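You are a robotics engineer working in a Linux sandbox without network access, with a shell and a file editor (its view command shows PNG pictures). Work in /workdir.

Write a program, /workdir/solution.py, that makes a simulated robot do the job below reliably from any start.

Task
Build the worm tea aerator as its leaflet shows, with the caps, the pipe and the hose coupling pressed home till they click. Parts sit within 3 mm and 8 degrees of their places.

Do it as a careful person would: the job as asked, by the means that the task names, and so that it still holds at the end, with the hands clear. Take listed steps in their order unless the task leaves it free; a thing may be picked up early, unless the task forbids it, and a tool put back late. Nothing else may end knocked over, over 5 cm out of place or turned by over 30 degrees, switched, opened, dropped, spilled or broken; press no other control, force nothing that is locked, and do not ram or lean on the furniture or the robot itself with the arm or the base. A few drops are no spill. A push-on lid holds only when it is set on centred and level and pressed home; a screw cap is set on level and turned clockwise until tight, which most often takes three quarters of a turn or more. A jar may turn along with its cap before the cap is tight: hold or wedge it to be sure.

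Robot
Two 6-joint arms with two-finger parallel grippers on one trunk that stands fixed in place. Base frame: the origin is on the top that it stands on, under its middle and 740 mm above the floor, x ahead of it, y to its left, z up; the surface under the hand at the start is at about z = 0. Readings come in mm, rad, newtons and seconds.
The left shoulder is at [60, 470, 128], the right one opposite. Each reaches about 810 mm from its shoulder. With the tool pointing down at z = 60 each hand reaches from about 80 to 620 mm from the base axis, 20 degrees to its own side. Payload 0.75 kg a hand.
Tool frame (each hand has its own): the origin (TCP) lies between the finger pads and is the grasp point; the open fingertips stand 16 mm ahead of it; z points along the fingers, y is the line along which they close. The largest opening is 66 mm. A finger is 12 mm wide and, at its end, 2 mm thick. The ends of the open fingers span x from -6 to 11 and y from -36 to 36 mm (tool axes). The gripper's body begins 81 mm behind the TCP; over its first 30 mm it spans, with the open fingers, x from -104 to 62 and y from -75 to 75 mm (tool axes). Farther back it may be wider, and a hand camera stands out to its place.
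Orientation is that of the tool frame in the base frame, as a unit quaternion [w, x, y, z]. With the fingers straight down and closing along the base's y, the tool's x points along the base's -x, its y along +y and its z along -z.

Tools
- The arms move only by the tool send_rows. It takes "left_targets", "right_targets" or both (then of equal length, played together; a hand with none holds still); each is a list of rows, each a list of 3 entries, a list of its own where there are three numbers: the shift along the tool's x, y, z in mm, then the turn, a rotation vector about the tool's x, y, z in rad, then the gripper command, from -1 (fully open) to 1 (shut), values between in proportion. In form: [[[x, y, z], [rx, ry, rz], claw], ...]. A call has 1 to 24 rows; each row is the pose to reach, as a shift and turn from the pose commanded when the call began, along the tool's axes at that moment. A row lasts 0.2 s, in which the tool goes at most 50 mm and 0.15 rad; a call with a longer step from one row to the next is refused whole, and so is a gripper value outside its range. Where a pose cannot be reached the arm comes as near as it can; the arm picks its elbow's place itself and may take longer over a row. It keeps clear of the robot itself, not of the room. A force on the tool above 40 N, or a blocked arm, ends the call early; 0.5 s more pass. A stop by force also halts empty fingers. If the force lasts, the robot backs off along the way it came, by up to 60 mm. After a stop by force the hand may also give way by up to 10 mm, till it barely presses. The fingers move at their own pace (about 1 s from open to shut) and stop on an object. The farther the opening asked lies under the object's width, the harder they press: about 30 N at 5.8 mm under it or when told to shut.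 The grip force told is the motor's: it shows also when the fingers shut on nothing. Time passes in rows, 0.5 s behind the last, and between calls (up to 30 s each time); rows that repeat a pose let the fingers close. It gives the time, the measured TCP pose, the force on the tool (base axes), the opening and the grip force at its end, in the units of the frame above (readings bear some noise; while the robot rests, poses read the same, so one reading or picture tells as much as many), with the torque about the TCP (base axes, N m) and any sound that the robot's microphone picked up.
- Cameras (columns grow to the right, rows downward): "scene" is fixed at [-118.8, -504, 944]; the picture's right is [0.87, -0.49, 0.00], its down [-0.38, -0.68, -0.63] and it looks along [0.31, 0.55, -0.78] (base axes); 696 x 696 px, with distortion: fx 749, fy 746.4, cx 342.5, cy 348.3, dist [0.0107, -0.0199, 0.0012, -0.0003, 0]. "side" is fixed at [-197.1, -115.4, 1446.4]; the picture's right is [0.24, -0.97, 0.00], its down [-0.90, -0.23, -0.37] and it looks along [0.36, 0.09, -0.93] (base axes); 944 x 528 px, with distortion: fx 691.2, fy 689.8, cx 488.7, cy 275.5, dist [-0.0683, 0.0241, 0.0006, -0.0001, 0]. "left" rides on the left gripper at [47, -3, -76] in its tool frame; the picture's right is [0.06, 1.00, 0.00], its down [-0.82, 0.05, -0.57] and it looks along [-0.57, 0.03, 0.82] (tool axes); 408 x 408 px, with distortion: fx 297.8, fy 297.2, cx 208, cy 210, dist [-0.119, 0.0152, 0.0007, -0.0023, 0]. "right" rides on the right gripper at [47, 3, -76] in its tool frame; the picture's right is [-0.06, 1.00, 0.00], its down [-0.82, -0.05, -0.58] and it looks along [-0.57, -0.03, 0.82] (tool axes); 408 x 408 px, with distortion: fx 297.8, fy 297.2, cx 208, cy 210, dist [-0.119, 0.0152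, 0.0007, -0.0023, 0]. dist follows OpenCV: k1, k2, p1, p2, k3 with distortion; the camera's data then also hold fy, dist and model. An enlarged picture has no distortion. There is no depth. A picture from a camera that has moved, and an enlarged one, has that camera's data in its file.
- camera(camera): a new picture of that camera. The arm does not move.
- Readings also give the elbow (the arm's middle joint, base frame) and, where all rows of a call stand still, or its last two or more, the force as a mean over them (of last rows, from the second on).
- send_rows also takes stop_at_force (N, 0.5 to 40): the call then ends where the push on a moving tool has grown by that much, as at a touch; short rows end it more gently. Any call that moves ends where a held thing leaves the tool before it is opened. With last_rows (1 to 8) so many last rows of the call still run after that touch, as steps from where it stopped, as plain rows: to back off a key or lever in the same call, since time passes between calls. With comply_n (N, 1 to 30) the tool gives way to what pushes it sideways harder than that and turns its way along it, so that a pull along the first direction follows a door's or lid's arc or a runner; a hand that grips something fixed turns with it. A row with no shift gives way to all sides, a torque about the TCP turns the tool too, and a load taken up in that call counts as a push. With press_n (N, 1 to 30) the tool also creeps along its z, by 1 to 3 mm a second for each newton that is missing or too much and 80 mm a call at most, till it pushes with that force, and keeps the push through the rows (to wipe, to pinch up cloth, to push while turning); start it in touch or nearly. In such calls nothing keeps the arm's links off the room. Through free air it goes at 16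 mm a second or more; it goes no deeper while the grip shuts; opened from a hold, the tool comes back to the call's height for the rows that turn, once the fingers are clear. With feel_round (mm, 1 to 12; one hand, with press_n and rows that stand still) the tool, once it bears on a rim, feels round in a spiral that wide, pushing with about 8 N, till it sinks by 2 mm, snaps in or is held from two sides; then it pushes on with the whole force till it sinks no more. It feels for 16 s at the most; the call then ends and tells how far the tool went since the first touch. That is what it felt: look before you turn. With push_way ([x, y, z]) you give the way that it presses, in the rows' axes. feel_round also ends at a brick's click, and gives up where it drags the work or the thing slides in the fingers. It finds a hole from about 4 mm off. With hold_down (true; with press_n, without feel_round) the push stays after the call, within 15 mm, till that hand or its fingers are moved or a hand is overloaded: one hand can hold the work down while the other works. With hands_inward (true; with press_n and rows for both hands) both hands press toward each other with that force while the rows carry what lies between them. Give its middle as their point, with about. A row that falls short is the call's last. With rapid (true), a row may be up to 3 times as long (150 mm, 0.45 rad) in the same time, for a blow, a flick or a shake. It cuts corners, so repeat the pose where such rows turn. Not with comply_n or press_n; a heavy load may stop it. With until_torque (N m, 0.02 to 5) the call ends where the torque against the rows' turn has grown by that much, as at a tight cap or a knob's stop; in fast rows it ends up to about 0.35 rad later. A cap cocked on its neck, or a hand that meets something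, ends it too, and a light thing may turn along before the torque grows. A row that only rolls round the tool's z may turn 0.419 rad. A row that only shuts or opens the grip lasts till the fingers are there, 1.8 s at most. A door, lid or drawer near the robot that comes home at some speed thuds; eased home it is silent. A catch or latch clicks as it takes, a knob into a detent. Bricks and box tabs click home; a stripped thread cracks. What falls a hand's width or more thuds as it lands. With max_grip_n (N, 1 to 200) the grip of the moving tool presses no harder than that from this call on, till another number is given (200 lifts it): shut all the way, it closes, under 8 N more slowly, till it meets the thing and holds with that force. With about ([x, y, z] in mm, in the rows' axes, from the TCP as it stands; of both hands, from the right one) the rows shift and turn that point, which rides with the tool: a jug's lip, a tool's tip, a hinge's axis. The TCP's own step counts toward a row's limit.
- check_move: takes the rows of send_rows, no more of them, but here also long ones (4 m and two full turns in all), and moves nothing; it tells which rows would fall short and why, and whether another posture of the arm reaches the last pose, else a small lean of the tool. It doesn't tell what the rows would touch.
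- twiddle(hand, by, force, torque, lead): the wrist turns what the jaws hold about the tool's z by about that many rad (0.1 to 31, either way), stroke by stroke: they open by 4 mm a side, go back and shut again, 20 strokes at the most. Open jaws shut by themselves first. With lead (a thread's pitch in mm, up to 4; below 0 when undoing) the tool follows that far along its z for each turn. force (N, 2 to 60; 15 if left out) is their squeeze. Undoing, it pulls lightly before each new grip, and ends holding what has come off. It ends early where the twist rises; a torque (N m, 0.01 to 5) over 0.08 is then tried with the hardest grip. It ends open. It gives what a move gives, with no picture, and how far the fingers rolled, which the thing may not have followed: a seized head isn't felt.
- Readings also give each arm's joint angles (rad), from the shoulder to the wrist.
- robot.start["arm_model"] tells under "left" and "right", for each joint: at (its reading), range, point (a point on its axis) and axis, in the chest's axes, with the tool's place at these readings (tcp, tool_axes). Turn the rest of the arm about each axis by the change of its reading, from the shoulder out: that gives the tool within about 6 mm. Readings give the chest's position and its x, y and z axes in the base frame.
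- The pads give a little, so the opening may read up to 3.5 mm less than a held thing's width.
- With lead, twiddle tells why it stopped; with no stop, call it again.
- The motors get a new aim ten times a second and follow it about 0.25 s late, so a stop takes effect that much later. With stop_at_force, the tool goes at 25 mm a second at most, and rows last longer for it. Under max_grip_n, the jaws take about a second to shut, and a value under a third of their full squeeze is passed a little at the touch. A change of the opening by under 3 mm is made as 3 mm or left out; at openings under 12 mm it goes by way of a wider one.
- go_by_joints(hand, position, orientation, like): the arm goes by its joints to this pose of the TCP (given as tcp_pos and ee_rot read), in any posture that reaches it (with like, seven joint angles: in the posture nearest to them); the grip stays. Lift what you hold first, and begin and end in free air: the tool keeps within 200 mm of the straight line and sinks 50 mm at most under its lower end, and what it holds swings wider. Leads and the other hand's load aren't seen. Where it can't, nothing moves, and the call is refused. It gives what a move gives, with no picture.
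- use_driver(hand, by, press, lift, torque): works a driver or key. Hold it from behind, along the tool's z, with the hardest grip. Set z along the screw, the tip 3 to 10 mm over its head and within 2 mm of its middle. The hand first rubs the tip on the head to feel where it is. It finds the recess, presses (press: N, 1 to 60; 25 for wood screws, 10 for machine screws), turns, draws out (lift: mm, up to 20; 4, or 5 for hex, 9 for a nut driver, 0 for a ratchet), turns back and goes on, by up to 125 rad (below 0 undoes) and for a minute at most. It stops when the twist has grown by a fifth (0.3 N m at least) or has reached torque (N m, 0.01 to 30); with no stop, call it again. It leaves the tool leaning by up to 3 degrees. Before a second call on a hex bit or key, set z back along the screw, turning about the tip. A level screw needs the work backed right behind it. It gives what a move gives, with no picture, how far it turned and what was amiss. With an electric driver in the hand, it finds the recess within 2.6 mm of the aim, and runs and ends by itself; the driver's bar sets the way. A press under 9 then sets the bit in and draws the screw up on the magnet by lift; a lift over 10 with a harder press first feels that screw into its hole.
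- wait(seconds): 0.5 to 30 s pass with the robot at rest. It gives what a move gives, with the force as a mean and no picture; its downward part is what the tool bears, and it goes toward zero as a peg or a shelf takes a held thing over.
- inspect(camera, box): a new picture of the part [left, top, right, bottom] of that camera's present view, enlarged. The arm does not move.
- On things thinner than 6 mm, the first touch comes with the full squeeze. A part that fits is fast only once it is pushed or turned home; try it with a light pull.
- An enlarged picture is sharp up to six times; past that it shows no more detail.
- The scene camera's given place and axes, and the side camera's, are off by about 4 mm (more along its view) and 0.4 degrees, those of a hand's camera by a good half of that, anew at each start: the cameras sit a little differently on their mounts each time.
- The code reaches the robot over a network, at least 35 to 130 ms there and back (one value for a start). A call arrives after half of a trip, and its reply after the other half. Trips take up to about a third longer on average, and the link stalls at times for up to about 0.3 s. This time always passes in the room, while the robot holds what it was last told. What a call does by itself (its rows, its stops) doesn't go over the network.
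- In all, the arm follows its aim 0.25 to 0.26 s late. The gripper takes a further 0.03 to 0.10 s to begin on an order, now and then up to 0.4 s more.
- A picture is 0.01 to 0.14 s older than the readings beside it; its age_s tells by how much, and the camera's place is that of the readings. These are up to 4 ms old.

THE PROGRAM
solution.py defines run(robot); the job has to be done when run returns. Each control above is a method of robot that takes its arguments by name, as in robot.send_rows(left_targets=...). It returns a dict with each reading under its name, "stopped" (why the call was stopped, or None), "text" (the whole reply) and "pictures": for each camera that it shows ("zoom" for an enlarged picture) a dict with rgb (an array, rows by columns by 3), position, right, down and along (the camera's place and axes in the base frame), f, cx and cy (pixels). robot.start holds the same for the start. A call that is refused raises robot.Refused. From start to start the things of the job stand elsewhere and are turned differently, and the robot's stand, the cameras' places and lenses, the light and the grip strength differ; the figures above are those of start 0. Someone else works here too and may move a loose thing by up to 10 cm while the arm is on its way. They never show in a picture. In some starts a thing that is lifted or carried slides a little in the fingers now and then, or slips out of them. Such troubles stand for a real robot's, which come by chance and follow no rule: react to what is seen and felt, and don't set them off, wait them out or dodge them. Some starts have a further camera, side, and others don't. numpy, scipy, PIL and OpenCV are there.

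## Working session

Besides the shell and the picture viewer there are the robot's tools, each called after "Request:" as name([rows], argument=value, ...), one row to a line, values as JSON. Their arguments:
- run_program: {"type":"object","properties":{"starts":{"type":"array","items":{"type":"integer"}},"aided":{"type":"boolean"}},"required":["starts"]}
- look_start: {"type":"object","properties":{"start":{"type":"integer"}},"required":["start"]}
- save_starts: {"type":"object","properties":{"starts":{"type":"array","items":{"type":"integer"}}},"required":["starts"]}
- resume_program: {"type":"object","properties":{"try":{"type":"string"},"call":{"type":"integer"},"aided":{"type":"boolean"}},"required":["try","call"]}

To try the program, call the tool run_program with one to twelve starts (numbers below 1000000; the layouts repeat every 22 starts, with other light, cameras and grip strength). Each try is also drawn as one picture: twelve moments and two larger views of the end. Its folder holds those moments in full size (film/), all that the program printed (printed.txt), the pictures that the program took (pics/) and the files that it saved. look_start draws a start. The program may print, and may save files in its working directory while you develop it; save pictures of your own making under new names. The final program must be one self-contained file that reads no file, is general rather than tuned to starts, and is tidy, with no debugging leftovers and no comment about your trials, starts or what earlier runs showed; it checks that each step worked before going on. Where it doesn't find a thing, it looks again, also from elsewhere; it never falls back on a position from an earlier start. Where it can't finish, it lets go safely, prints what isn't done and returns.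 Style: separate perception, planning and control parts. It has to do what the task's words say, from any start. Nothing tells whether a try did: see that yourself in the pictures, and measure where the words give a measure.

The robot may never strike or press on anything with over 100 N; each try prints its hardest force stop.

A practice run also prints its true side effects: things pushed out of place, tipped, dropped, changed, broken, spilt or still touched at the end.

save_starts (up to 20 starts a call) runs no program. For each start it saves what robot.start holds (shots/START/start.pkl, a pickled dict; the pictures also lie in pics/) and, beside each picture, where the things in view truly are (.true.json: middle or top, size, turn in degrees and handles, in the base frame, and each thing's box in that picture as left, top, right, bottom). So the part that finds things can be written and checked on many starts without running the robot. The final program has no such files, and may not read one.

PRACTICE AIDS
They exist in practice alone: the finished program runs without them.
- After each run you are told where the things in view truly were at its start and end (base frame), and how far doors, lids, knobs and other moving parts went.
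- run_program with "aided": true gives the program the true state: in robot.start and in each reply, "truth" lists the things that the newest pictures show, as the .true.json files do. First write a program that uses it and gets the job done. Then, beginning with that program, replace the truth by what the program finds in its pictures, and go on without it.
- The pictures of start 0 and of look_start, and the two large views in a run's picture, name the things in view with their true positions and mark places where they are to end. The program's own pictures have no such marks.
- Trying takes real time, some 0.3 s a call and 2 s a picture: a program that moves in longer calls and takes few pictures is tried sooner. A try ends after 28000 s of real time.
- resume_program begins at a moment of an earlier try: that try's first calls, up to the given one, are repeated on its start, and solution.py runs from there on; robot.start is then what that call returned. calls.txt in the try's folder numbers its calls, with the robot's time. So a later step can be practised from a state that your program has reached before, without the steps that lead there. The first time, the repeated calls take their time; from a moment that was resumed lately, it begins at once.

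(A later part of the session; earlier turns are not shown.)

Request:
run_program(starts=[23,26,27,28,29,31,33,34,0,14,2,35])

```text
start 23: the program ran to its end; ended at 913 s after 495 calls; force stops 0; side effects: none; picture: runs/016_start23/film.png
truly, at the start (base frame, mm): rubber gasket middle [406.0, 415.0, 13.0], turned 168.0 degrees; air stone middle [508.0, 397.0, 14.0], turned -94.0 degrees; rubber gasket middle [374.0, 280.0, 15.0], turned 176.0 degrees; air stone middle [468.0, 147.0, 23.0], turned -15.0 degrees; rubber gasket middle [495.0, 309.0, 6.0], turned 22.0 degrees; air stone middle [430.0, 259.0, 32.0], turned -90.0 degrees; rubber gasket middle [365.0, 197.0, 15.0], turned -90.0 degrees; air stone middle [418.0, 358.0, 32.0], turned 153.0 degrees; spacer collar middle [420.0, -404.0, 16.0], turned 65.0 degrees; mesh basket middle [429.0, -159.0, 49.0], turned -86.0 degrees; basket lid middle [252.0, -236.0, 17.0], turned -104.0 degrees; stone cap middle [311.0, 141.0, 9.0], turned 164.0 degrees; stone cap middle [292.0, 273.0, 18.0], turned 2.0 degrees; stone cap middle [289.0, 435.0, 9.0], turned 49.0 degrees; stone cap middle [254.0, 141.0, 9.0], turned 83.0 degrees; air pipe middle [400.0, -343.0, 92.0], turned -102.0 degrees
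truly, at the end (base frame, mm): rubber gasket middle [425.0, -39.0, 33.0], turned 20.0 degrees; air stone middle [325.0, 60.0, 62.0], turned 26.0 degrees; rubber gasket middle [325.0, 60.0, 33.0], turned -164.0 degrees; air stone middle [425.0, -40.0, 62.0], turned -2.0 degrees; rubber gasket middle [325.0, -40.0, 33.0], turned -49.0 degrees; air stone middle [326.0, -40.0, 62.0], turned -108.0 degrees; rubber gasket middle [425.0, 60.0, 33.0], turned -95.0 degrees; air stone middle [425.0, 61.0, 62.0], turned 167.0 degrees; spacer collar middle [375.0, 10.0, 56.0], turned -137.0 degrees; mesh basket middle [376.0, 10.0, 107.0], turned -100.0 degrees; basket lid middle [375.0, 11.0, 157.0], turned 162.0 degrees; stone cap middle [325.0, -40.0, 93.0], turned -178.0 degrees; stone cap middle [425.0, 60.0, 93.0], turned -5.0 degrees; stone cap middle [325.0, 60.0, 93.0], turned 0.0 degrees; stone cap middle [425.0, -40.0, 93.0], turned 76.0 degrees; air pipe middle [375.0, 10.0, 110.0], turned -66.0 degrees
The aerator is built.

start 26: the program ran to its end; ended at 912 s after 530 calls; force stops 0; side effects: none; picture: runs/016_start26/film.png
truly, at the start (base frame, mm): rubber gasket middle [393.0, 440.0, 6.0], turned 49.0 degrees; air stone middle [309.0, 439.0, 23.0], turned -33.0 degrees; rubber gasket middle [344.0, 301.0, 15.0], turned -172.0 degrees; air stone middle [407.0, 299.0, 23.0], turned -71.0 degrees; rubber gasket middle [326.0, 164.0, 13.0], turned 138.0 degrees; air stone middle [397.0, 145.0, 23.0], turned 102.0 degrees; rubber gasket middle [268.0, 361.0, 15.0], turned 131.0 degrees; air stone middle [343.0, 235.0, 32.0], turned -131.0 degrees; spacer collar middle [268.0, -330.0, 20.0], turned 42.0 degrees; mesh basket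 middle [352.0, -198.0, 49.0], turned -87.0 degrees; basket lid middle [154.0, -276.0, 16.0], turned 35.0 degrees; stone cap middle [155.0, 301.0, 13.0], turned 179.0 degrees; stone cap middle [145.0, 205.0, 9.0], turned -179.0 degrees; stone cap middle [209.0, 229.0, 18.0], turned -13.0 degrees; stone cap middle [216.0, 341.0, 18.0], turned -41.0 degrees; air pipe middle [317.0, -358.0, 92.0], turned -99.0 degrees
truly, at the end (base frame, mm): rubber gasket middle [325.0, 61.0, 33.0], turned -17.0 degrees; air stone middle [225.0, 61.0, 62.0], turned -93.0 degrees; rubber gasket middle [226.0, -40.0, 33.0], turned 147.0 degrees; air stone middle [325.0, 60.0, 62.0], turned -102.0 degrees; rubber gasket middle [325.0, -39.0, 33.0], turned 147.0 degrees; air stone middle [325.0, -39.0, 62.0], turned 84.0 degrees; rubber gasket middle [225.0, 61.0, 33.0], turned 105.0 degrees; air stone middle [226.0, -40.0, 62.0], turned -164.0 degrees; spacer collar middle [275.0, 10.0, 56.0], turned 118.0 degrees; mesh basket middle [275.0, 10.0, 107.0], turned -48.0 degrees; basket lid middle [275.0, 10.0, 157.0], turned -42.0 degrees; stone cap middle [325.0, 60.0, 93.0], turned -58.0 degrees; stone cap middle [325.0, -40.0, 93.0], turned 147.0 degrees; stone cap middle [225.0, 60.0, 93.0], turned -43.0 degrees; stone cap middle [225.0, -40.0, 93.0], turned -118.0 degrees; air pipe middle [275.0, 10.0, 110.0], turned -58.0 degrees
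The aerator is built.

start 27: the program ran to its end; ended at 993 s after 443 calls; force stops 0; side effects: none; picture: runs/016_start27/film.png
truly, at the start (base frame, mm): rubber gasket middle [356.0, 328.0, 15.0], turned 44.0 degrees; air stone middle [446.0, 318.0, 23.0], turned 87.0 degrees; rubber gasket middle [342.0, 266.0, 15.0], turned -123.0 degrees; air stone middle [426.0, 392.0, 23.0], turned 52.0 degrees; rubber gasket middle [438.0, 172.0, 6.0], turned 9.0 degrees; air stone middle [408.0, 241.0, 32.0], turned 60.0 degrees; rubber gasket middle [304.0, 387.0, 6.0], turned 9.0 degrees; air stone middle [349.0, 153.0, 32.0], turned 28.0 degrees; spacer collar middle [412.0, -462.0, 16.0], turned -7.0 degrees; mesh basket middle [443.0, -293.0, 40.0], turned -169.0 degrees; basket lid middle [201.0, -202.0, 15.0], turned 1.0 degrees; stone cap middle [216.0, 392.0, 9.0], turned 108.0 degrees; stone cap middle [197.0, 252.0, 9.0], turned 33.0 degrees; stone cap middle [266.0, 312.0, 18.0], turned 16.0 degrees; stone cap middle [424.0, 86.0, 9.0], turned -11.0 degrees; air pipe middle [369.0, -413.0, 92.0], turned -87.0 degrees
truly, at the end (base frame, mm): rubber gasket middle [376.0, 10.0, 33.0], turned 20.0 degrees; air stone middle [446.0, 318.0, 23.0], turned 87.0 degrees; rubber gasket middle [275.0, -89.0, 33.0], turned 157.0 degrees; air stone middle [426.0, 392.0, 23.0], turned 52.0 degrees; rubber gasket middle [375.0, -89.0, 33.0], turned 92.0 degrees; air stone middle [408.0, 241.0, 32.0], turned 60.0 degrees; rubber gasket middle [375.0, 10.0, 45.0], turned -29.0 degrees; air stone middle [349.0, 153.0, 32.0], turned 28.0 degrees; spacer collar middle [412.0, -462.0, 16.0], turned -7.0 degrees; mesh basket middle [443.0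, -293.0, 40.0], turned -169.0 degrees; basket lid middle [201.0, -202.0, 15.0], turned 1.0 degrees; stone cap middle [216.0, 392.0, 9.0], turned 108.0 degrees; stone cap middle [197.0, 252.0, 9.0], turned 33.0 degrees; stone cap middle [266.0, 312.0, 18.0], turned 16.0 degrees; stone cap middle [424.0, 86.0, 9.0], turned -11.0 degrees; air pipe middle [369.0, -413.0, 92.0], turned -87.0 degrees
Stopped: no gasket is to be seen.
Not in place or not clicked home: gasket, gasket, stone, stone, stone, stone, cap, cap, cap, cap, pipe, collar, basket, lid, coupling.

start 28: the program ran to its end; ended at 1036 s after 576 calls; force stops 0; side effects: none; picture: runs/016_start28/film.png
truly, at the start (base frame, mm): rubber gasket middle [453.0, 246.0, 6.0], turned 87.0 degrees; air stone middle [357.0, 191.0, 32.0], turned -162.0 degrees; rubber gasket middle [431.0, 308.0, 10.0], turned -83.0 degrees; air stone middle [342.0, 400.0, 23.0], turned -80.0 degrees; rubber gasket middle [305.0, 97.0, 6.0], turned 118.0 degrees; air stone middle [450.0, 101.0, 23.0], turned 168.0 degrees; rubber gasket middle [374.0, 104.0, 10.0], turned 94.0 degrees; air stone middle [309.0, 242.0, 32.0], turned 8.0 degrees; spacer collar middle [284.0, -273.0, 20.0], turned -53.0 degrees; mesh basket middle [389.0, -221.0, 49.0], turned 51.0 degrees; basket lid middle [201.0, -327.0, 17.0], turned -11.0 degrees; stone cap middle [199.0, 232.0, 9.0], turned 119.0 degrees; stone cap middle [202.0, 346.0, 9.0], turned -34.0 degrees; stone cap middle [253.0, 401.0, 9.0], turned -119.0 degrees; stone cap middle [196.0, 132.0, 9.0], turned 129.0 degrees; air pipe middle [384.0, -402.0, 92.0], turned -80.0 degrees
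truly, at the end (base frame, mm): rubber gasket middle [375.0, 11.0, 33.0], turned 61.0 degrees; air stone middle [375.0, 11.0, 62.0], turned -130.0 degrees; rubber gasket middle [275.0, 11.0, 33.0], turned -172.0 degrees; air stone middle [275.0, 11.0, 62.0], turned -132.0 degrees; rubber gasket middle [275.0, -90.0, 33.0], turned 80.0 degrees; air stone middle [375.0, -90.0, 62.0], turned -179.0 degrees; rubber gasket middle [375.0, -90.0, 33.0], turned 105.0 degrees; air stone middle [275.0, -90.0, 62.0], turned 10.0 degrees; spacer collar middle [325.0, -40.0, 56.0], turned 12.0 degrees; mesh basket middle [325.0, -40.0, 107.0], turned 87.0 degrees; basket lid middle [325.0, -39.0, 157.0], turned -129.0 degrees; stone cap middle [275.0, -90.0, 93.0], turned 64.0 degrees; stone cap middle [375.0, 10.0, 93.0], turned 88.0 degrees; stone cap middle [275.0, 10.0, 93.0], turned -138.0 degrees; stone cap middle [375.0, -90.0, 93.0], turned 148.0 degrees; air pipe middle [325.0, -40.0, 110.0], turned -34.0 degrees
The aerator is built.

start 29: the program ran to its end; ended at 1009 s after 562 calls; force stops 0; side effects: none; picture: runs/016_start29/film.png
truly, at the start (base frame, mm): rubber gasket middle [347.0, 402.0, 6.0], turned -28.0 degrees; air stone middle [459.0, 234.0, 14.0], turned 93.0 degrees; rubber gasket middle [295.0, 201.0, 15.0], turned 25.0 degrees; air stone middle [406.0, 388.0, 23.0], turned 104.0 degrees; rubber gasket middle [459.0, 96.0, 6.0], turned -45.0 degrees; air stone middle [350.0, 211.0, 32.0], turned -55.0 degrees; rubber gasket middle [363.0, 109.0, 11.0], turned -150.0 degrees; air stone middle [453.0, 317.0, 23.0], turned 54.0 degrees; spacer collar middle [228.0, -388.0, 20.0], turned -84.0 degrees; mesh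 basket middle [394.0, -239.0, 49.0], turned 126.0 degrees; basket lid middle [195.0, -277.0, 15.0], turned -28.0 degrees; stone cap middle [197.0, 214.0, 9.0], turned 122.0 degrees; stone cap middle [231.0, 381.0, 9.0], turned -119.0 degrees; stone cap middle [223.0, 286.0, 18.0], turned -50.0 degrees; stone cap middle [200.0, 124.0, 9.0], turned 36.0 degrees; air pipe middle [375.0, -395.0, 92.0], turned -90.0 degrees
truly, at the end (base frame, mm): rubber gasket middle [376.0, 10.0, 33.0], turned -70.0 degrees; air stone middle [275.0, 11.0, 62.0], turned -109.0 degrees; rubber gasket middle [274.0, 11.0, 33.0], turned -21.0 degrees; air stone middle [274.0, -89.0, 62.0], turned 78.0 degrees; rubber gasket middle [274.0, -89.0, 33.0], turned -72.0 degrees; air stone middle [374.0, -90.0, 62.0], turned 14.0 degrees; rubber gasket middle [375.0, -90.0, 33.0], turned -134.0 degrees; air stone middle [376.0, 10.0, 62.0], turned 69.0 degrees; mesh basket middle [325.0, -39.0, 107.0], turned 134.0 degrees; basket lid middle [325.0, -40.0, 157.0], turned -86.0 degrees; stone cap middle [375.0, 10.0, 93.0], turned 98.0 degrees; stone cap middle [275.0, 11.0, 93.0], turned -126.0 degrees; stone cap middle [274.0, -89.0, 93.0], turned -116.0 degrees; stone cap middle [374.0, -90.0, 93.0], turned 39.0 degrees; air pipe middle [325.0, -40.0, 110.0], turned -45.0 degrees; hose coupling middle [325.0, -39.0, 200.0], turned -120.0 degrees
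The aerator is built.

start 31: the program ran to its end; ended at 1522 s after 684 calls; force stops 0; side effects: none; picture: runs/016_start31/film.png
truly, at the start (base frame, mm): rubber gasket middle [505.0, 165.0, 6.0], turned -154.0 degrees; air stone middle [390.0, 228.0, 32.0], turned -107.0 degrees; rubber gasket middle [431.0, 110.0, 11.0], turned 48.0 degrees; air stone middle [375.0, 299.0, 32.0], turned -54.0 degrees; rubber gasket middle [336.0, 183.0, 15.0], turned -2.0 degrees; air stone middle [447.0, 186.0, 32.0], turned 27.0 degrees; rubber gasket middle [372.0, 99.0, 6.0], turned 47.0 degrees; air stone middle [507.0, 329.0, 23.0], turned -60.0 degrees; spacer collar middle [247.0, -204.0, 11.0], turned 149.0 degrees; mesh basket middle [482.0, -308.0, 46.0], turned -58.0 degrees; basket lid middle [279.0, -316.0, 19.0], turned -11.0 degrees; stone cap middle [253.0, 379.0, 9.0], turned 87.0 degrees; stone cap middle [288.0, 91.0, 9.0], turned 177.0 degrees; stone cap middle [281.0, 332.0, 18.0], turned 82.0 degrees; stone cap middle [254.0, 254.0, 13.0], turned -110.0 degrees; air pipe middle [425.0, -395.0, 92.0], turned -90.0 degrees
truly, at the end (base frame, mm): rubber gasket middle [324.0, -88.0, 33.0], turned -154.0 degrees; air stone middle [425.0, 11.0, 62.0], turned -137.0 degrees; rubber gasket middle [424.0, -90.0, 33.0], turned 68.0 degrees; air stone middle [325.0, 12.0, 62.0], turned -86.0 degrees; rubber gasket middle [425.0, 11.0, 33.0], turned -37.0 degrees; air stone middle [424.0, -90.0, 62.0], turned -77.0 degrees; rubber gasket middle [325.0, 12.0, 33.0], turned 71.0 degrees; air stone middle [324.0, -88.0, 62.0], turned -64.0 degrees; spacer collar middle [247.0, -204.0, 11.0], turned 149.0 degrees; mesh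 basket middle [482.0, -308.0, 46.0], turned -58.0 degrees; basket lid middle [279.0, -316.0, 19.0], turned -11.0 degrees; stone cap middle [325.0, 12.0, 93.0], turned 67.0 degrees; stone cap middle [424.0, -90.0, 93.0], turned -174.0 degrees; stone cap middle [425.0, 10.0, 93.0], turned 18.0 degrees; stone cap middle [324.0, -88.0, 93.0], turned 4.0 degrees; air pipe middle [425.0, -395.0, 92.0], turned -90.0 degrees
Stopped: no pipe is to be seen.
Not in place or not clicked home: pipe, collar, basket, lid, coupling.

start 33: the program ran to its end; ended at 991 s after 524 calls; force stops 0; side effects: none; picture: runs/016_start33/film.png
truly, at the start (base frame, mm): rubber gasket middle [416.0, 292.0, 15.0], turned 139.0 degrees; air stone middle [488.0, 261.0, 23.0], turned -176.0 degrees; rubber gasket middle [425.0, 365.0, 13.0], turned 143.0 degrees; air stone middle [505.0, 188.0, 15.0], turned 87.0 degrees; rubber gasket middle [347.0, 283.0, 15.0], turned 94.0 degrees; air stone middle [509.0, 339.0, 23.0], turned -95.0 degrees; rubber gasket middle [364.0, 115.0, 13.0], turned -136.0 degrees; air stone middle [362.0, 395.0, 23.0], turned -3.0 degrees; spacer collar middle [264.0, -226.0, 16.0], turned 35.0 degrees; mesh basket middle [488.0, -184.0, 45.0], turned -140.0 degrees; basket lid middle [256.0, -348.0, 16.0], turned 167.0 degrees; stone cap middle [247.0, 165.0, 9.0], turned 125.0 degrees; stone cap middle [255.0, 102.0, 9.0], turned -12.0 degrees; stone cap middle [279.0, 380.0, 9.0], turned 20.0 degrees; stone cap middle [309.0, 192.0, 18.0], turned -175.0 degrees; air pipe middle [426.0, -394.0, 92.0], turned -93.0 degrees
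truly, at the end (base frame, mm): rubber gasket middle [325.0, 11.0, 33.0], turned 87.0 degrees; air stone middle [425.0, -90.0, 62.0], turned 48.0 degrees; rubber gasket middle [325.0, -89.0, 33.0], turned -17.0 degrees; air stone middle [324.0, 11.0, 62.0], turned -138.0 degrees; rubber gasket middle [425.0, 11.0, 33.0], turned 47.0 degrees; air stone middle [325.0, -90.0, 62.0], turned -98.0 degrees; rubber gasket middle [424.0, -90.0, 33.0], turned -178.0 degrees; air stone middle [425.0, 11.0, 62.0], turned -90.0 degrees; spacer collar middle [374.0, -40.0, 56.0], turned -90.0 degrees; mesh basket middle [375.0, -40.0, 107.0], turned -124.0 degrees; basket lid middle [375.0, -40.0, 157.0], turned 59.0 degrees; stone cap middle [425.0, 10.0, 93.0], turned 88.0 degrees; stone cap middle [425.0, -90.0, 93.0], turned -37.0 degrees; stone cap middle [325.0, 10.0, 93.0], turned 14.0 degrees; stone cap middle [325.0, -90.0, 93.0], turned -145.0 degrees; air pipe middle [375.0, -40.0, 110.0], turned -48.0 degrees
The aerator is built.

start 34: the program ran to its end; ended at 895 s after 492 calls; force stops 0; side effects: none; picture: runs/016_start34/film.png
truly, at the start (base frame, mm): rubber gasket middle [451.0, 310.0, 15.0], turned -124.0 degrees; air stone middle [394.0, 380.0, 23.0], turned -180.0 degrees; rubber gasket middle [475.0, 392.0, 6.0], turned -48.0 degrees; air stone middle [333.0, 393.0, 23.0], turned -171.0 degrees; rubber gasket middle [499.0, 238.0, 6.0], turned -165.0 degrees; air stone middle [349.0, 230.0, 32.0], turned 12.0 degrees; rubber gasket middle [371.0, 112.0, 12.0], turned -104.0 degrees; air stone middle [505.0, 177.0, 23.0], turned 66.0 degrees; spacer collar middle [249.0, -390.0, 11.0], turned -6.0 degrees; mesh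 basket middle [421.0, -213.0, 49.0], turned 139.0 degrees; basket lid middle [245.0, -204.0, 15.0], turned 155.0 degrees; stone cap middle [273.0, 270.0, 18.0], turned -180.0 degrees; stone cap middle [246.0, 324.0, 9.0], turned 94.0 degrees; stone cap middle [427.0, 91.0, 9.0], turned -76.0 degrees; stone cap middle [318.0, 301.0, 18.0], turned 130.0 degrees; air pipe middle [425.0, -395.0, 92.0], turned -90.0 degrees
truly, at the end (base frame, mm): rubber gasket middle [425.0, 12.0, 33.0], turned -125.0 degrees; air stone middle [425.0, 11.0, 62.0], turned 114.0 degrees; rubber gasket middle [325.0, 11.0, 33.0], turned -98.0 degrees; air stone middle [325.0, 11.0, 62.0], turned 142.0 degrees; rubber gasket middle [326.0, -89.0, 33.0], turned -164.0 degrees; air stone middle [326.0, -89.0, 62.0], turned 34.0 degrees; rubber gasket middle [426.0, -89.0, 33.0], turned -147.0 degrees; air stone middle [425.0, -89.0, 62.0], turned -7.0 degrees; mesh basket middle [376.0, -39.0, 107.0], turned 157.0 degrees; basket lid middle [375.0, -39.0, 157.0], turned 168.0 degrees; stone cap middle [326.0, -90.0, 93.0], turned 114.0 degrees; stone cap middle [425.0, 11.0, 93.0], turned 35.0 degrees; stone cap middle [325.0, 10.0, 93.0], turned -87.0 degrees; stone cap middle [426.0, -89.0, 93.0], turned -148.0 degrees; air pipe middle [376.0, -39.0, 110.0], turned -46.0 degrees; hose coupling middle [376.0, -39.0, 200.0], turned -112.0 degrees
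The aerator is built.

start 0: the program ran to its end; ended at 942 s after 578 calls; force stops 0; side effects: none; picture: runs/016_start0/film.png
truly, at the start (base frame, mm): rubber gasket middle [288.0, 501.0, 6.0], turned -148.0 degrees; air stone middle [408.0, 496.0, 23.0], turned 101.0 degrees; rubber gasket middle [448.0, 339.0, 6.0], turned 68.0 degrees; air stone middle [357.0, 367.0, 32.0], turned -16.0 degrees; rubber gasket middle [444.0, 432.0, 6.0], turned 148.0 degrees; air stone middle [355.0, 490.0, 23.0], turned -20.0 degrees; rubber gasket middle [352.0, 243.0, 15.0], turned -11.0 degrees; air stone middle [285.0, 373.0, 32.0], turned -68.0 degrees; spacer collar middle [434.0, -76.0, 11.0], turned 46.0 degrees; mesh basket middle [328.0, -175.0, 49.0], turned -157.0 degrees; basket lid middle [205.0, -207.0, 18.0], turned -79.0 degrees; stone cap middle [201.0, 436.0, 9.0], turned -139.0 degrees; stone cap middle [196.0, 386.0, 9.0], turned -156.0 degrees; stone cap middle [202.0, 271.0, 9.0], turned 20.0 degrees; stone cap middle [226.0, 317.0, 18.0], turned 77.0 degrees; air pipe middle [368.0, -271.0, 92.0], turned -90.0 degrees
truly, at the end (base frame, mm): rubber gasket middle [275.0, 111.0, 33.0], turned 144.0 degrees; air stone middle [374.0, 10.0, 62.0], turned 42.0 degrees; rubber gasket middle [375.0, 110.0, 33.0], turned 36.0 degrees; air stone middle [275.0, 10.0, 62.0], turned -35.0 degrees; rubber gasket middle [275.0, 11.0, 33.0], turned 102.0 degrees; air stone middle [375.0, 109.0, 62.0], turned -72.0 degrees; rubber gasket middle [375.0, 10.0, 33.0], turned -38.0 degrees; air stone middle [275.0, 111.0, 62.0], turned -104.0 degrees; spacer collar middle [325.0, 60.0, 56.0], turned 93.0 degrees; mesh basket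 middle [325.0, 59.0, 107.0], turned -146.0 degrees; basket lid middle [324.0, 60.0, 157.0], turned 168.0 degrees; stone cap middle [275.0, 110.0, 93.0], turned 157.0 degrees; stone cap middle [375.0, 110.0, 93.0], turned 172.0 degrees; stone cap middle [275.0, 10.0, 93.0], turned -34.0 degrees; stone cap middle [375.0, 10.0, 93.0], turned 65.0 degrees; air pipe middle [325.0, 60.0, 110.0], turned -59.0 degrees
The aerator is built.

start 14: the program ran to its end; ended at 177 s after 118 calls; force stops 0; side effects: none; picture: runs/016_start14/film.png
truly, at the start (base frame, mm): rubber gasket middle [454.0, 357.0, 15.0], turned -116.0 degrees; air stone middle [444.0, 449.0, 32.0], turned 147.0 degrees; rubber gasket middle [403.0, 196.0, 6.0], turned -125.0 degrees; air stone middle [495.0, 423.0, 23.0], turned 69.0 degrees; rubber gasket middle [498.0, 239.0, 6.0], turned -165.0 degrees; air stone middle [376.0, 409.0, 32.0], turned -139.0 degrees; rubber gasket middle [371.0, 279.0, 15.0], turned 77.0 degrees; air stone middle [430.0, 247.0, 32.0], turned -90.0 degrees; spacer collar middle [347.0, -118.0, 20.0], turned -94.0 degrees; mesh basket middle [424.0, -228.0, 49.0], turned -87.0 degrees; basket lid middle [247.0, -280.0, 15.0], turned -43.0 degrees; stone cap middle [296.0, 326.0, 18.0], turned 115.0 degrees; stone cap middle [260.0, 479.0, 9.0], turned 173.0 degrees; stone cap middle [248.0, 393.0, 12.0], turned 76.0 degrees; stone cap middle [302.0, 230.0, 18.0], turned 56.0 degrees; air pipe middle [426.0, -278.0, 92.0], turned -90.0 degrees
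truly, at the end (base frame, mm): rubber gasket middle [454.0, 357.0, 15.0], turned -116.0 degrees; air stone middle [444.0, 449.0, 32.0], turned 147.0 degrees; rubber gasket middle [403.0, 196.0, 6.0], turned -125.0 degrees; air stone middle [495.0, 423.0, 23.0], turned 69.0 degrees; rubber gasket middle [498.0, 239.0, 6.0], turned -165.0 degrees; air stone middle [376.0, 409.0, 32.0], turned -139.0 degrees; rubber gasket middle [371.0, 279.0, 15.0], turned 77.0 degrees; air stone middle [430.0, 247.0, 32.0], turned -90.0 degrees; spacer collar middle [347.0, -118.0, 20.0], turned -94.0 degrees; mesh basket middle [424.0, -228.0, 49.0], turned -87.0 degrees; basket lid middle [247.0, -280.0, 15.0], turned -43.0 degrees; stone cap middle [296.0, 326.0, 18.0], turned 115.0 degrees; stone cap middle [260.0, 479.0, 9.0], turned 173.0 degrees; stone cap middle [248.0, 393.0, 12.0], turned 76.0 degrees; stone cap middle [302.0, 230.0, 18.0], turned 56.0 degrees; air pipe middle [375.0, 60.0, 111.0], turned -59.0 degrees
Stopped: no way to press on the pipe.
Not in place or not clicked home: gasket, gasket, gasket, gasket, stone, stone, stone, stone, cap, cap, cap, cap, pipe, collar, basket, lid, coupling.

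start 2: the program ran to its end; ended at 1049 s after 815 calls; force stops 0; side effects: none; picture: runs/016_start2/film.png
truly, at the start (base frame, mm): rubber gasket middle [454.0, 200.0, 6.0], turned 165.0 degrees; air stone middle [322.0, 315.0, 32.0], turned 117.0 degrees; rubber gasket middle [322.0, 397.0, 6.0], turned 145.0 degrees; air stone middle [350.0, 239.0, 32.0], turned -4.0 degrees; rubber gasket middle [321.0, 185.0, 15.0], turned 4.0 degrees; air stone middle [432.0, 379.0, 23.0], turned 29.0 degrees; rubber gasket middle [437.0, 112.0, 6.0], turned -24.0 degrees; air stone middle [403.0, 227.0, 32.0], turned -84.0 degrees; spacer collar middle [281.0, -287.0, 20.0], turned 21.0 degrees; mesh basket middle [346.0, -205.0, 49.0], turned -167.0 degrees; basket lid middle [209.0, -333.0, 16.0], turned 158.0 degrees; stone cap middle [274.0, 312.0, 18.0], turned -172.0 degrees; stone cap middle [225.0, 255.0, 18.0], turned 163.0 degrees; stone cap middle [269.0, 393.0, 9.0], turned -160.0 degrees; stone cap middle [171.0, 145.0, 9.0], turned -85.0 degrees; air pipe middle [382.0, -390.0, 92.0], turned -91.0 degrees
truly, at the end (base frame, mm): rubber gasket middle [275.0, -89.0, 33.0], turned 116.0 degrees; air stone middle [374.0, 12.0, 62.0], turned 137.0 degrees; rubber gasket middle [274.0, 10.0, 33.0], turned 41.0 degrees; air stone middle [375.0, -90.0, 62.0], turned 77.0 degrees; rubber gasket middle [375.0, 10.0, 33.0], turned 13.0 degrees; air stone middle [275.0, -90.0, 62.0], turned 4.0 degrees; rubber gasket middle [375.0, -89.0, 33.0], turned -71.0 degrees; air stone middle [275.0, 10.0, 62.0], turned 117.0 degrees; spacer collar middle [281.0, -287.0, 20.0], turned 21.0 degrees; mesh basket middle [346.0, -205.0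, 49.0], turned -167.0 degrees; basket lid middle [209.0, -333.0, 16.0], turned 158.0 degrees; stone cap middle [275.0, -90.0, 94.0], turned -160.0 degrees; stone cap middle [375.0, -89.0, 93.0], turned 110.0 degrees; stone cap middle [374.0, 11.0, 93.0], turned -170.0 degrees; stone cap middle [275.0, 10.0, 94.0], turned -65.0 degrees; air pipe middle [382.0, -390.0, 92.0], turned -91.0 degrees
Not in place or not clicked home: pipe, collar, basket, lid, coupling.

start 35: the program ran to its end; ended at 787 s after 300 calls; force stops 0; side effects: none; picture: runs/016_start35/film.png
truly, at the start (base frame, mm): rubber gasket middle [428.0, 362.0, 15.0], turned 159.0 degrees; air stone middle [470.0, 438.0, 23.0], turned 52.0 degrees; rubber gasket middle [365.0, 196.0, 15.0], turned 163.0 degrees; air stone middle [424.0, 291.0, 32.0], turned 127.0 degrees; rubber gasket middle [508.0, 278.0, 6.0], turned 96.0 degrees; air stone middle [506.0, 342.0, 23.0], turned -37.0 degrees; rubber gasket middle [500.0, 168.0, 6.0], turned -137.0 degrees; air stone middle [352.0, 449.0, 23.0], turned 169.0 degrees; spacer collar middle [267.0, -171.0, 16.0], turned -142.0 degrees; mesh basket middle [484.0, -263.0, 45.0], turned -25.0 degrees; basket lid middle [360.0, -316.0, 19.0], turned -10.0 degrees; stone cap middle [248.0, 411.0, 9.0], turned 178.0 degrees; stone cap middle [291.0, 238.0, 18.0], turned -56.0 degrees; stone cap middle [318.0, 378.0, 18.0], turned -2.0 degrees; stone cap middle [250.0, 300.0, 9.0], turned 153.0 degrees; air pipe middle [410.0, -383.0, 92.0], turned -94.0 degrees
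truly, at the end (base frame, mm): rubber gasket middle [428.0, 362.0, 15.0], turned 159.0 degrees; air stone middle [470.0, 438.0, 23.0], turned 52.0 degrees; rubber gasket middle [365.0, 196.0, 15.0], turned 163.0 degrees; air stone middle [424.0, 291.0, 32.0], turned 127.0 degrees; rubber gasket middle [508.0, 278.0, 6.0], turned 96.0 degrees; air stone middle [506.0, 342.0, 23.0], turned -37.0 degrees; rubber gasket middle [500.0, 168.0, 6.0], turned -137.0 degrees; air stone middle [352.0, 449.0, 23.0], turned 169.0 degrees; spacer collar middle [267.0, -170.0, 16.0], turned -142.0 degrees; mesh basket middle [484.0, -263.0, 45.0], turned -25.0 degrees; basket lid middle [360.0, -315.0, 19.0], turned -9.0 degrees; stone cap middle [248.0, 411.0, 9.0], turned 178.0 degrees; stone cap middle [291.0, 238.0, 18.0], turned -56.0 degrees; stone cap middle [318.0, 378.0, 18.0], turned -2.0 degrees; stone cap middle [250.0, 300.0, 9.0], turned 153.0 degrees; air pipe middle [410.0, -376.0, 92.0], turned -94.0 degrees
Stopped: no pipe is to be seen.
Not in place or not clicked home: gasket, gasket, gasket, gasket, stone, stone, stone, stone, cap, cap, cap, cap, pipe, collar, basket, lid, coupling.
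```

```bash
cd /workdir; grep -c TROUBLE runs/016_start*/trace.txt | tr '\n' ' '; echo; grep -E "TROUBLE|CRASH|FAULT" runs/016_start{23,26,28,29,33,34,0}/trace.txt | cut -c10-190; echo; awk '$1>=90 && $1<=300' runs/016_start27/trace.txt | grep -vE "check_move|grasp miss|settled|follow" | cut -c1-170 | head -90
```

```text
runs/016_start0/trace.txt:1 runs/016_start14/trace.txt:20 runs/016_start2/trace.txt:14 runs/016_start23/trace.txt:2 runs/016_start26/trace.txt:2 runs/016_start27/trace.txt:7 runs/016_start28/trace.txt:1 runs/016_start29/trace.txt:2 runs/016_start31/trace.txt:4 runs/016_start33/trace.txt:1 runs/016_start34/trace.txt:1 runs/016_start35/trace.txt:5 
start23/trace.txt: 522.2 c284 v80 TROUBLE NoWay no clear way
start23/trace.txt: 522.2 c284 v80 TROUBLE NoWay no clear way
start26/trace.txt: 468.5 c262 v79 TROUBLE Trouble the cap has moved
start26/trace.txt: 607.2 c334 v95 TROUBLE Missing the cap is not where it was
start28/trace.txt: 118.9 c65 v27 TROUBLE Trouble the gasket has moved
start29/trace.txt: 395.0 c219 v63 TROUBLE Trouble the stone has moved
start29/trace.txt: 447.6 c247 v70 TROUBLE Missing the stone is not where it was
start33/trace.txt: 210.2 c115 v39 TROUBLE Trouble the gasket has moved
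start34/trace.txt: 446.1 c250 v75 TROUBLE Trouble the cap has moved
start0/trace.txt: 323.9 c179 v57 TROUBLE Slip stopped in row 6 (left hand): the held thing left the tool; the commanded pose is now the measured one

 100.0 c65 v27 misses [0.18 0.21 0.25 0.34 0.42 0.43 0.44 0.46 0.53 0.54 0.58 0.64 0.92 1.68]
 100.0 c65 v27    pipe 0.77 285 [-0.11 -1.15  0.96 -0.03  0.58  0.04]
 100.0 c65 v27 survey basket(449,-289,40;1;0.9) stone(410,244,32;0;1.6) stone(352,156,32;0;1.4) gasket(441,176,6;2;1.3) lid(207,-201,15;10;1.3) cap(427,90,9;0;1.2) stone(
 100.0 c65 v27 take gasket [440.69 175.67   6.01] [0.02 0.03 1.  ] left lean 30.00 cost 0.57 
 125.5 c70 v29    near look [-0.56  0.66 -1.55] 0.00 lean 30.00
 138.4 c78 v29    gap 30.20 squeeze 10.50
 140.8 c79 v29    seating lean 29.90 drop 0.00 q [-1.05  0.77  1.08 -0.    0.77  0.  ] cost 0.02
 148.2 c82 v30    held 0.77 105 [-1.42  0.16  1.62  0.15 -1.4  -0.09]
 148.2 c82 v30    base 0.95 129 [-0.43 -0.1  -1.62 -0.02  0.09 -0.  ]
 148.2 c82 v30    over seat [-0.68 -2.5  23.68]
 151.9 c85 v31    held 0.69 103 [-0.33  0.    0.77  0.21 -1.17 -0.11]
 151.9 c85 v31    base 0.95 108 [-0.01 -0.38 -1.53  0.08  0.18 -0.02]
 151.9 c85 v31    over seat [-0.5  -0.28  9.32]
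 156.5 c87 v31    sunk [ 0.98 -0.94 -5.1 ] force [-3.8  6.1 -2. ] sight [ 0.4  -0.67 -0.63]
 156.5 c88 v32    held 0.68 103 [-0.02 -0.01  0.02 -0.28 -0.01  0.14]
 156.5 c88 v32    seen [ 1.01 -0.95 -5.1 ]
 161.2 c90 v32    down 0.00 [ 0.69 -0.47  3.03] force [0.4 0.1 1.2]
 167.4 c94 v33    base 0.79 344 [-0.08  0.31 -0.66 -0.1   0.08 -0.04]
 167.4 c94 v33    check 0.90 0.92 61 [0.42 0.26 0.04 0.14 0.03 0.01]
 167.4 c94 v33 done gasket False 0.04
 167.4 c94 v33 take gasket [344.51 268.79  15.01] [ 0.01 -0.01  1.  ] left lean 20.00 cost 0.33 
 176.7 c98 v35    near look [ 0.16  0.14 -0.58] 0.00 lean 20.00
 182.0 c101 v35    gap 29.60 squeeze 8.90
 184.4 c102 v35    seating lean 19.99 drop 6.85 q [-1.2   0.71  1.14  0.    0.94 -0.  ] cost 0.30
 189.6 c104 v36    held 0.84 103 [-0.56  0.12  1.58 -0.03 -0.88  0.01]
 189.6 c104 v36    base 0.81 307 [ 0.01  0.51  0.52  0.45 -0.1   0.32]
 189.6 c104 v36    over seat [-1.37 -2.49 19.69]
 191.5 c106 v37    held 0.78 102 [-0.12 -0.01  0.31  0.25 -0.59 -0.09]
 191.5 c106 v37    base 0.82 296 [ 0.08  0.24  0.7   0.56 -0.12  0.02]
 191.5 c106 v37    over seat [-0.05  0.76  8.87]
 200.3 c111 v37    sunk [ 0.2  -0.26 -3.91] force [ 0.2 -1.6  1.2] sight [ 0.26 -0.63 -0.73]
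 203.0 c113 v38    held 0.76 100 [-0.03  0.01  0.1   0.14 -0.27 -0.05]
 203.0 c113 v38    base 0.82 292 [-0.21  0.22  1.7   0.58 -0.09  0.03]
 203.0 c113 v38    over seat [-0.28  0.58 10.1 ]
 210.7 c117 v38    sunk [ 0.1  -0.99 -5.28] force [ 0.8 -1.4  0. ] sight [ 0.27 -0.62 -0.74]
 210.7 c118 v39    held 0.72 103 [ 0.01 -0.03 -0.06  0.28 -0.29 -0.09]
 210.7 c118 v39    seen [ 0.05 -1.01 -5.23]
 215.2 c120 v39    down 6.85 [ 0.05 -0.93 10.39] force [-1.2  4.1 -1.4]
 221.5 c124 v40    base 0.77 216 [-0.   -1.02  0.3   0.   -0.06 -0.31]
 221.5 c124 v40    check 0.89 0.92 61 [ 0.03  0.19 -0.05 -0.05  0.09  0.01]
 221.5 c124 v40 done gasket False -0.05
 221.5 c124 v40 take gasket [357.99 330.94  14.88] [0.01 0.   1.  ] left lean 10.00 cost 0.28 
 228.1 c128 v42    near look [-0.1  -0.48 -0.71] 0.00 lean 10.00
 233.4 c131 v42    gap 29.90 squeeze 9.50
 235.8 c132 v42    seating lean 9.96 drop 0.00 q [-0.96  0.68  1.17 -0.    1.12  0.  ] cost 0.18
 240.0 c134 v43    held 0.81 109 [-0.7   0.07  1.52  0.04 -0.57 -0.01]
 240.0 c134 v43    base 0.88 166 [ 0.12  0.18  0.17  0.    0.06 -0.2 ]
 240.0 c134 v43    over seat [-1.15 -2.67 18.54]
 241.9 c136 v44    held 0.80 110 [-0.04  0.01  0.09  0.06 -0.18 -0.01]
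 241.9 c136 v44    base 0.82 140 [-0.05  0.01  0.02  0.02  0.06  0.01]
 241.9 c136 v44    over seat [-0.33  0.5   5.96]
 246.0 c138 v44    sunk [ 1.68 -2.37 -4.56] force [ 4.7 -6.   5. ] sight [ 0.33 -0.46 -0.83]
 246.0 c139 v45    held 0.73 106 [ 0.04 -0.04  0.2   0.28  2.42 -0.06]
 246.0 c139 v45    seen [ 1.46 -2.19 -4.76]
 249.5 c140 v45    [left send_rows] stopped in row 11 (left hand): the held thing left the tool; the commanded pose is now the measured one
 249.5 c140 v45 TROUBLE Slip stopped in row 11 (left hand): the held thing left the tool; the commanded pose is now the measured one
 256.5 c145 v46    base 0.80 238 [ 0.16 -0.3  -0.64 -0.06  0.14  0.1 ]
 256.5 c145 v46    check 0.12 0.04 64 [ 0.05  0.   12.45  0.02  0.05  0.  ]
 260.6 c147 v47    base 0.77 302 [-0.34  0.96 -0.3   0.13  0.22 -0.04]
 260.6 c147 v47    check 0.11 0.08 60 [ 0.04  0.01  5.53 -0.02  0.04  0.  ]
 260.6 c147 v47 done gasket False None
 260.6 c147 v47 TROUBLE Missing the gasket is not where it was
 264.8 c149 v48    searched [(306, 390, 6), (400, -22, 43)]
 264.8 c149 v48 take gasket [400.37 -21.74  43.24] [-0.4   0.88  0.27] left lean 38.00 cost 1.58 
 269.5 c151 v49 TROUBLE Missing the gasket is not where it was
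 278.5 c154 v50    searched [(306, 390, 6)]
 287.3 c157 v51    searched [(306, 390, 6)]
 291.9 c159 v52    searched [(306, 390, 6)]
 291.9 c159 v52 take gasket [305.88 389.72   5.93] [-0.01 -0.01  1.  ] left lean 10.00 cost 0.33 
 299.3 c163 v54    near look [-0.08  0.01 -0.56] 0.00 lean 10.00
```

```bash
cd /workdir && awk '$1>=300 && $1<=420' runs/016_start27/trace.txt | grep -vE "check_move|grasp miss|follow" | cut -c1-170 | head -50; python3 lg.py 016_start27 44 45 46 47 48 49 r50 r51
```

```text
 306.6 c166 v54    gap 29.90 squeeze 10.90
 309.9 c167 v54    seating lean 10.05 drop 0.00 q [-0.96  0.67  1.18 -0.    1.11  0.  ] cost 0.18
 314.7 c169 v55    held 0.70 112 [ 0.08  0.07  2.16  0.01 -0.51 -0.  ]
 314.7 c169 v55    base 0.76 165 [ 0.26 -0.85 -0.47  0.04 -0.01 -0.13]
 314.7 c169 v55    over seat [-1.99 -1.3  20.27]
 316.6 c171 v56    held 0.60 110 [-0.29  0.    0.46  0.03 -0.67 -0.  ]
 316.6 c171 v56    base 0.78 144 [ 0.17  0.04 -0.17  0.02  0.03  0.06]
 316.6 c171 v56    over seat [-0.53 -0.72  7.34]
 323.3 c175 v56    settled [ 0.36 -0.07  3.11]
 325.5 c176 v56    sunk [ 0.88 -0.8  -5.27] force [ 3.7 -4.5  2.1] sight [ 0.32 -0.45 -0.83]
 325.5 c177 v57    held 0.60 113 [ 0.6   0.02 -0.33  0.08 -3.04 -0.01]
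 325.5 c177 v57    seen [ 0.7  -0.53 -5.03]
 330.1 c179 v57    down 0.00 [ 0.52 -1.33  9.65] force [-5.3  7.9  3.8]
 336.8 c183 v58    base 0.81 255 [-0.28 -0.25 -0.9  -0.11  0.15  0.19]
 336.8 c183 v58    check 0.72 0.65 64 [-0.04  0.14 13.46  0.45  0.17 -0.  ]
 336.8 c183 v58 done gasket False 13.46
 339.1 c185 v59    searched []
 343.9 c187 v60    searched []
 348.9 c189 v61    searched []
 351.5 c191 v62    searched []
 359.4 c194 v63    searched []
 362.8 c196 v64    searched []
 370.2 c199 v65    searched []
 373.9 c201 v66    searched []
 378.1 c203 v67    searched []
 386.2 c206 v68    searched []
 395.6 c209 v69    searched []
 403.1 c212 v70    searched []
 406.1 c214 v71    searched [(382, -456, 21)]
 406.1 c214 v71 take gasket [ 381.88 -456.42   21.02] [ 0.08 -0.96  0.26] right lean -110.00 cost 7.90 staging
 412.9 c217 v73    enlarged 0.94 [ 381.88 -456.42   21.02] [ 0.08 -0.96  0.26]
 417.8 c219 v74 TROUBLE Missing the gasket is not where it was
```

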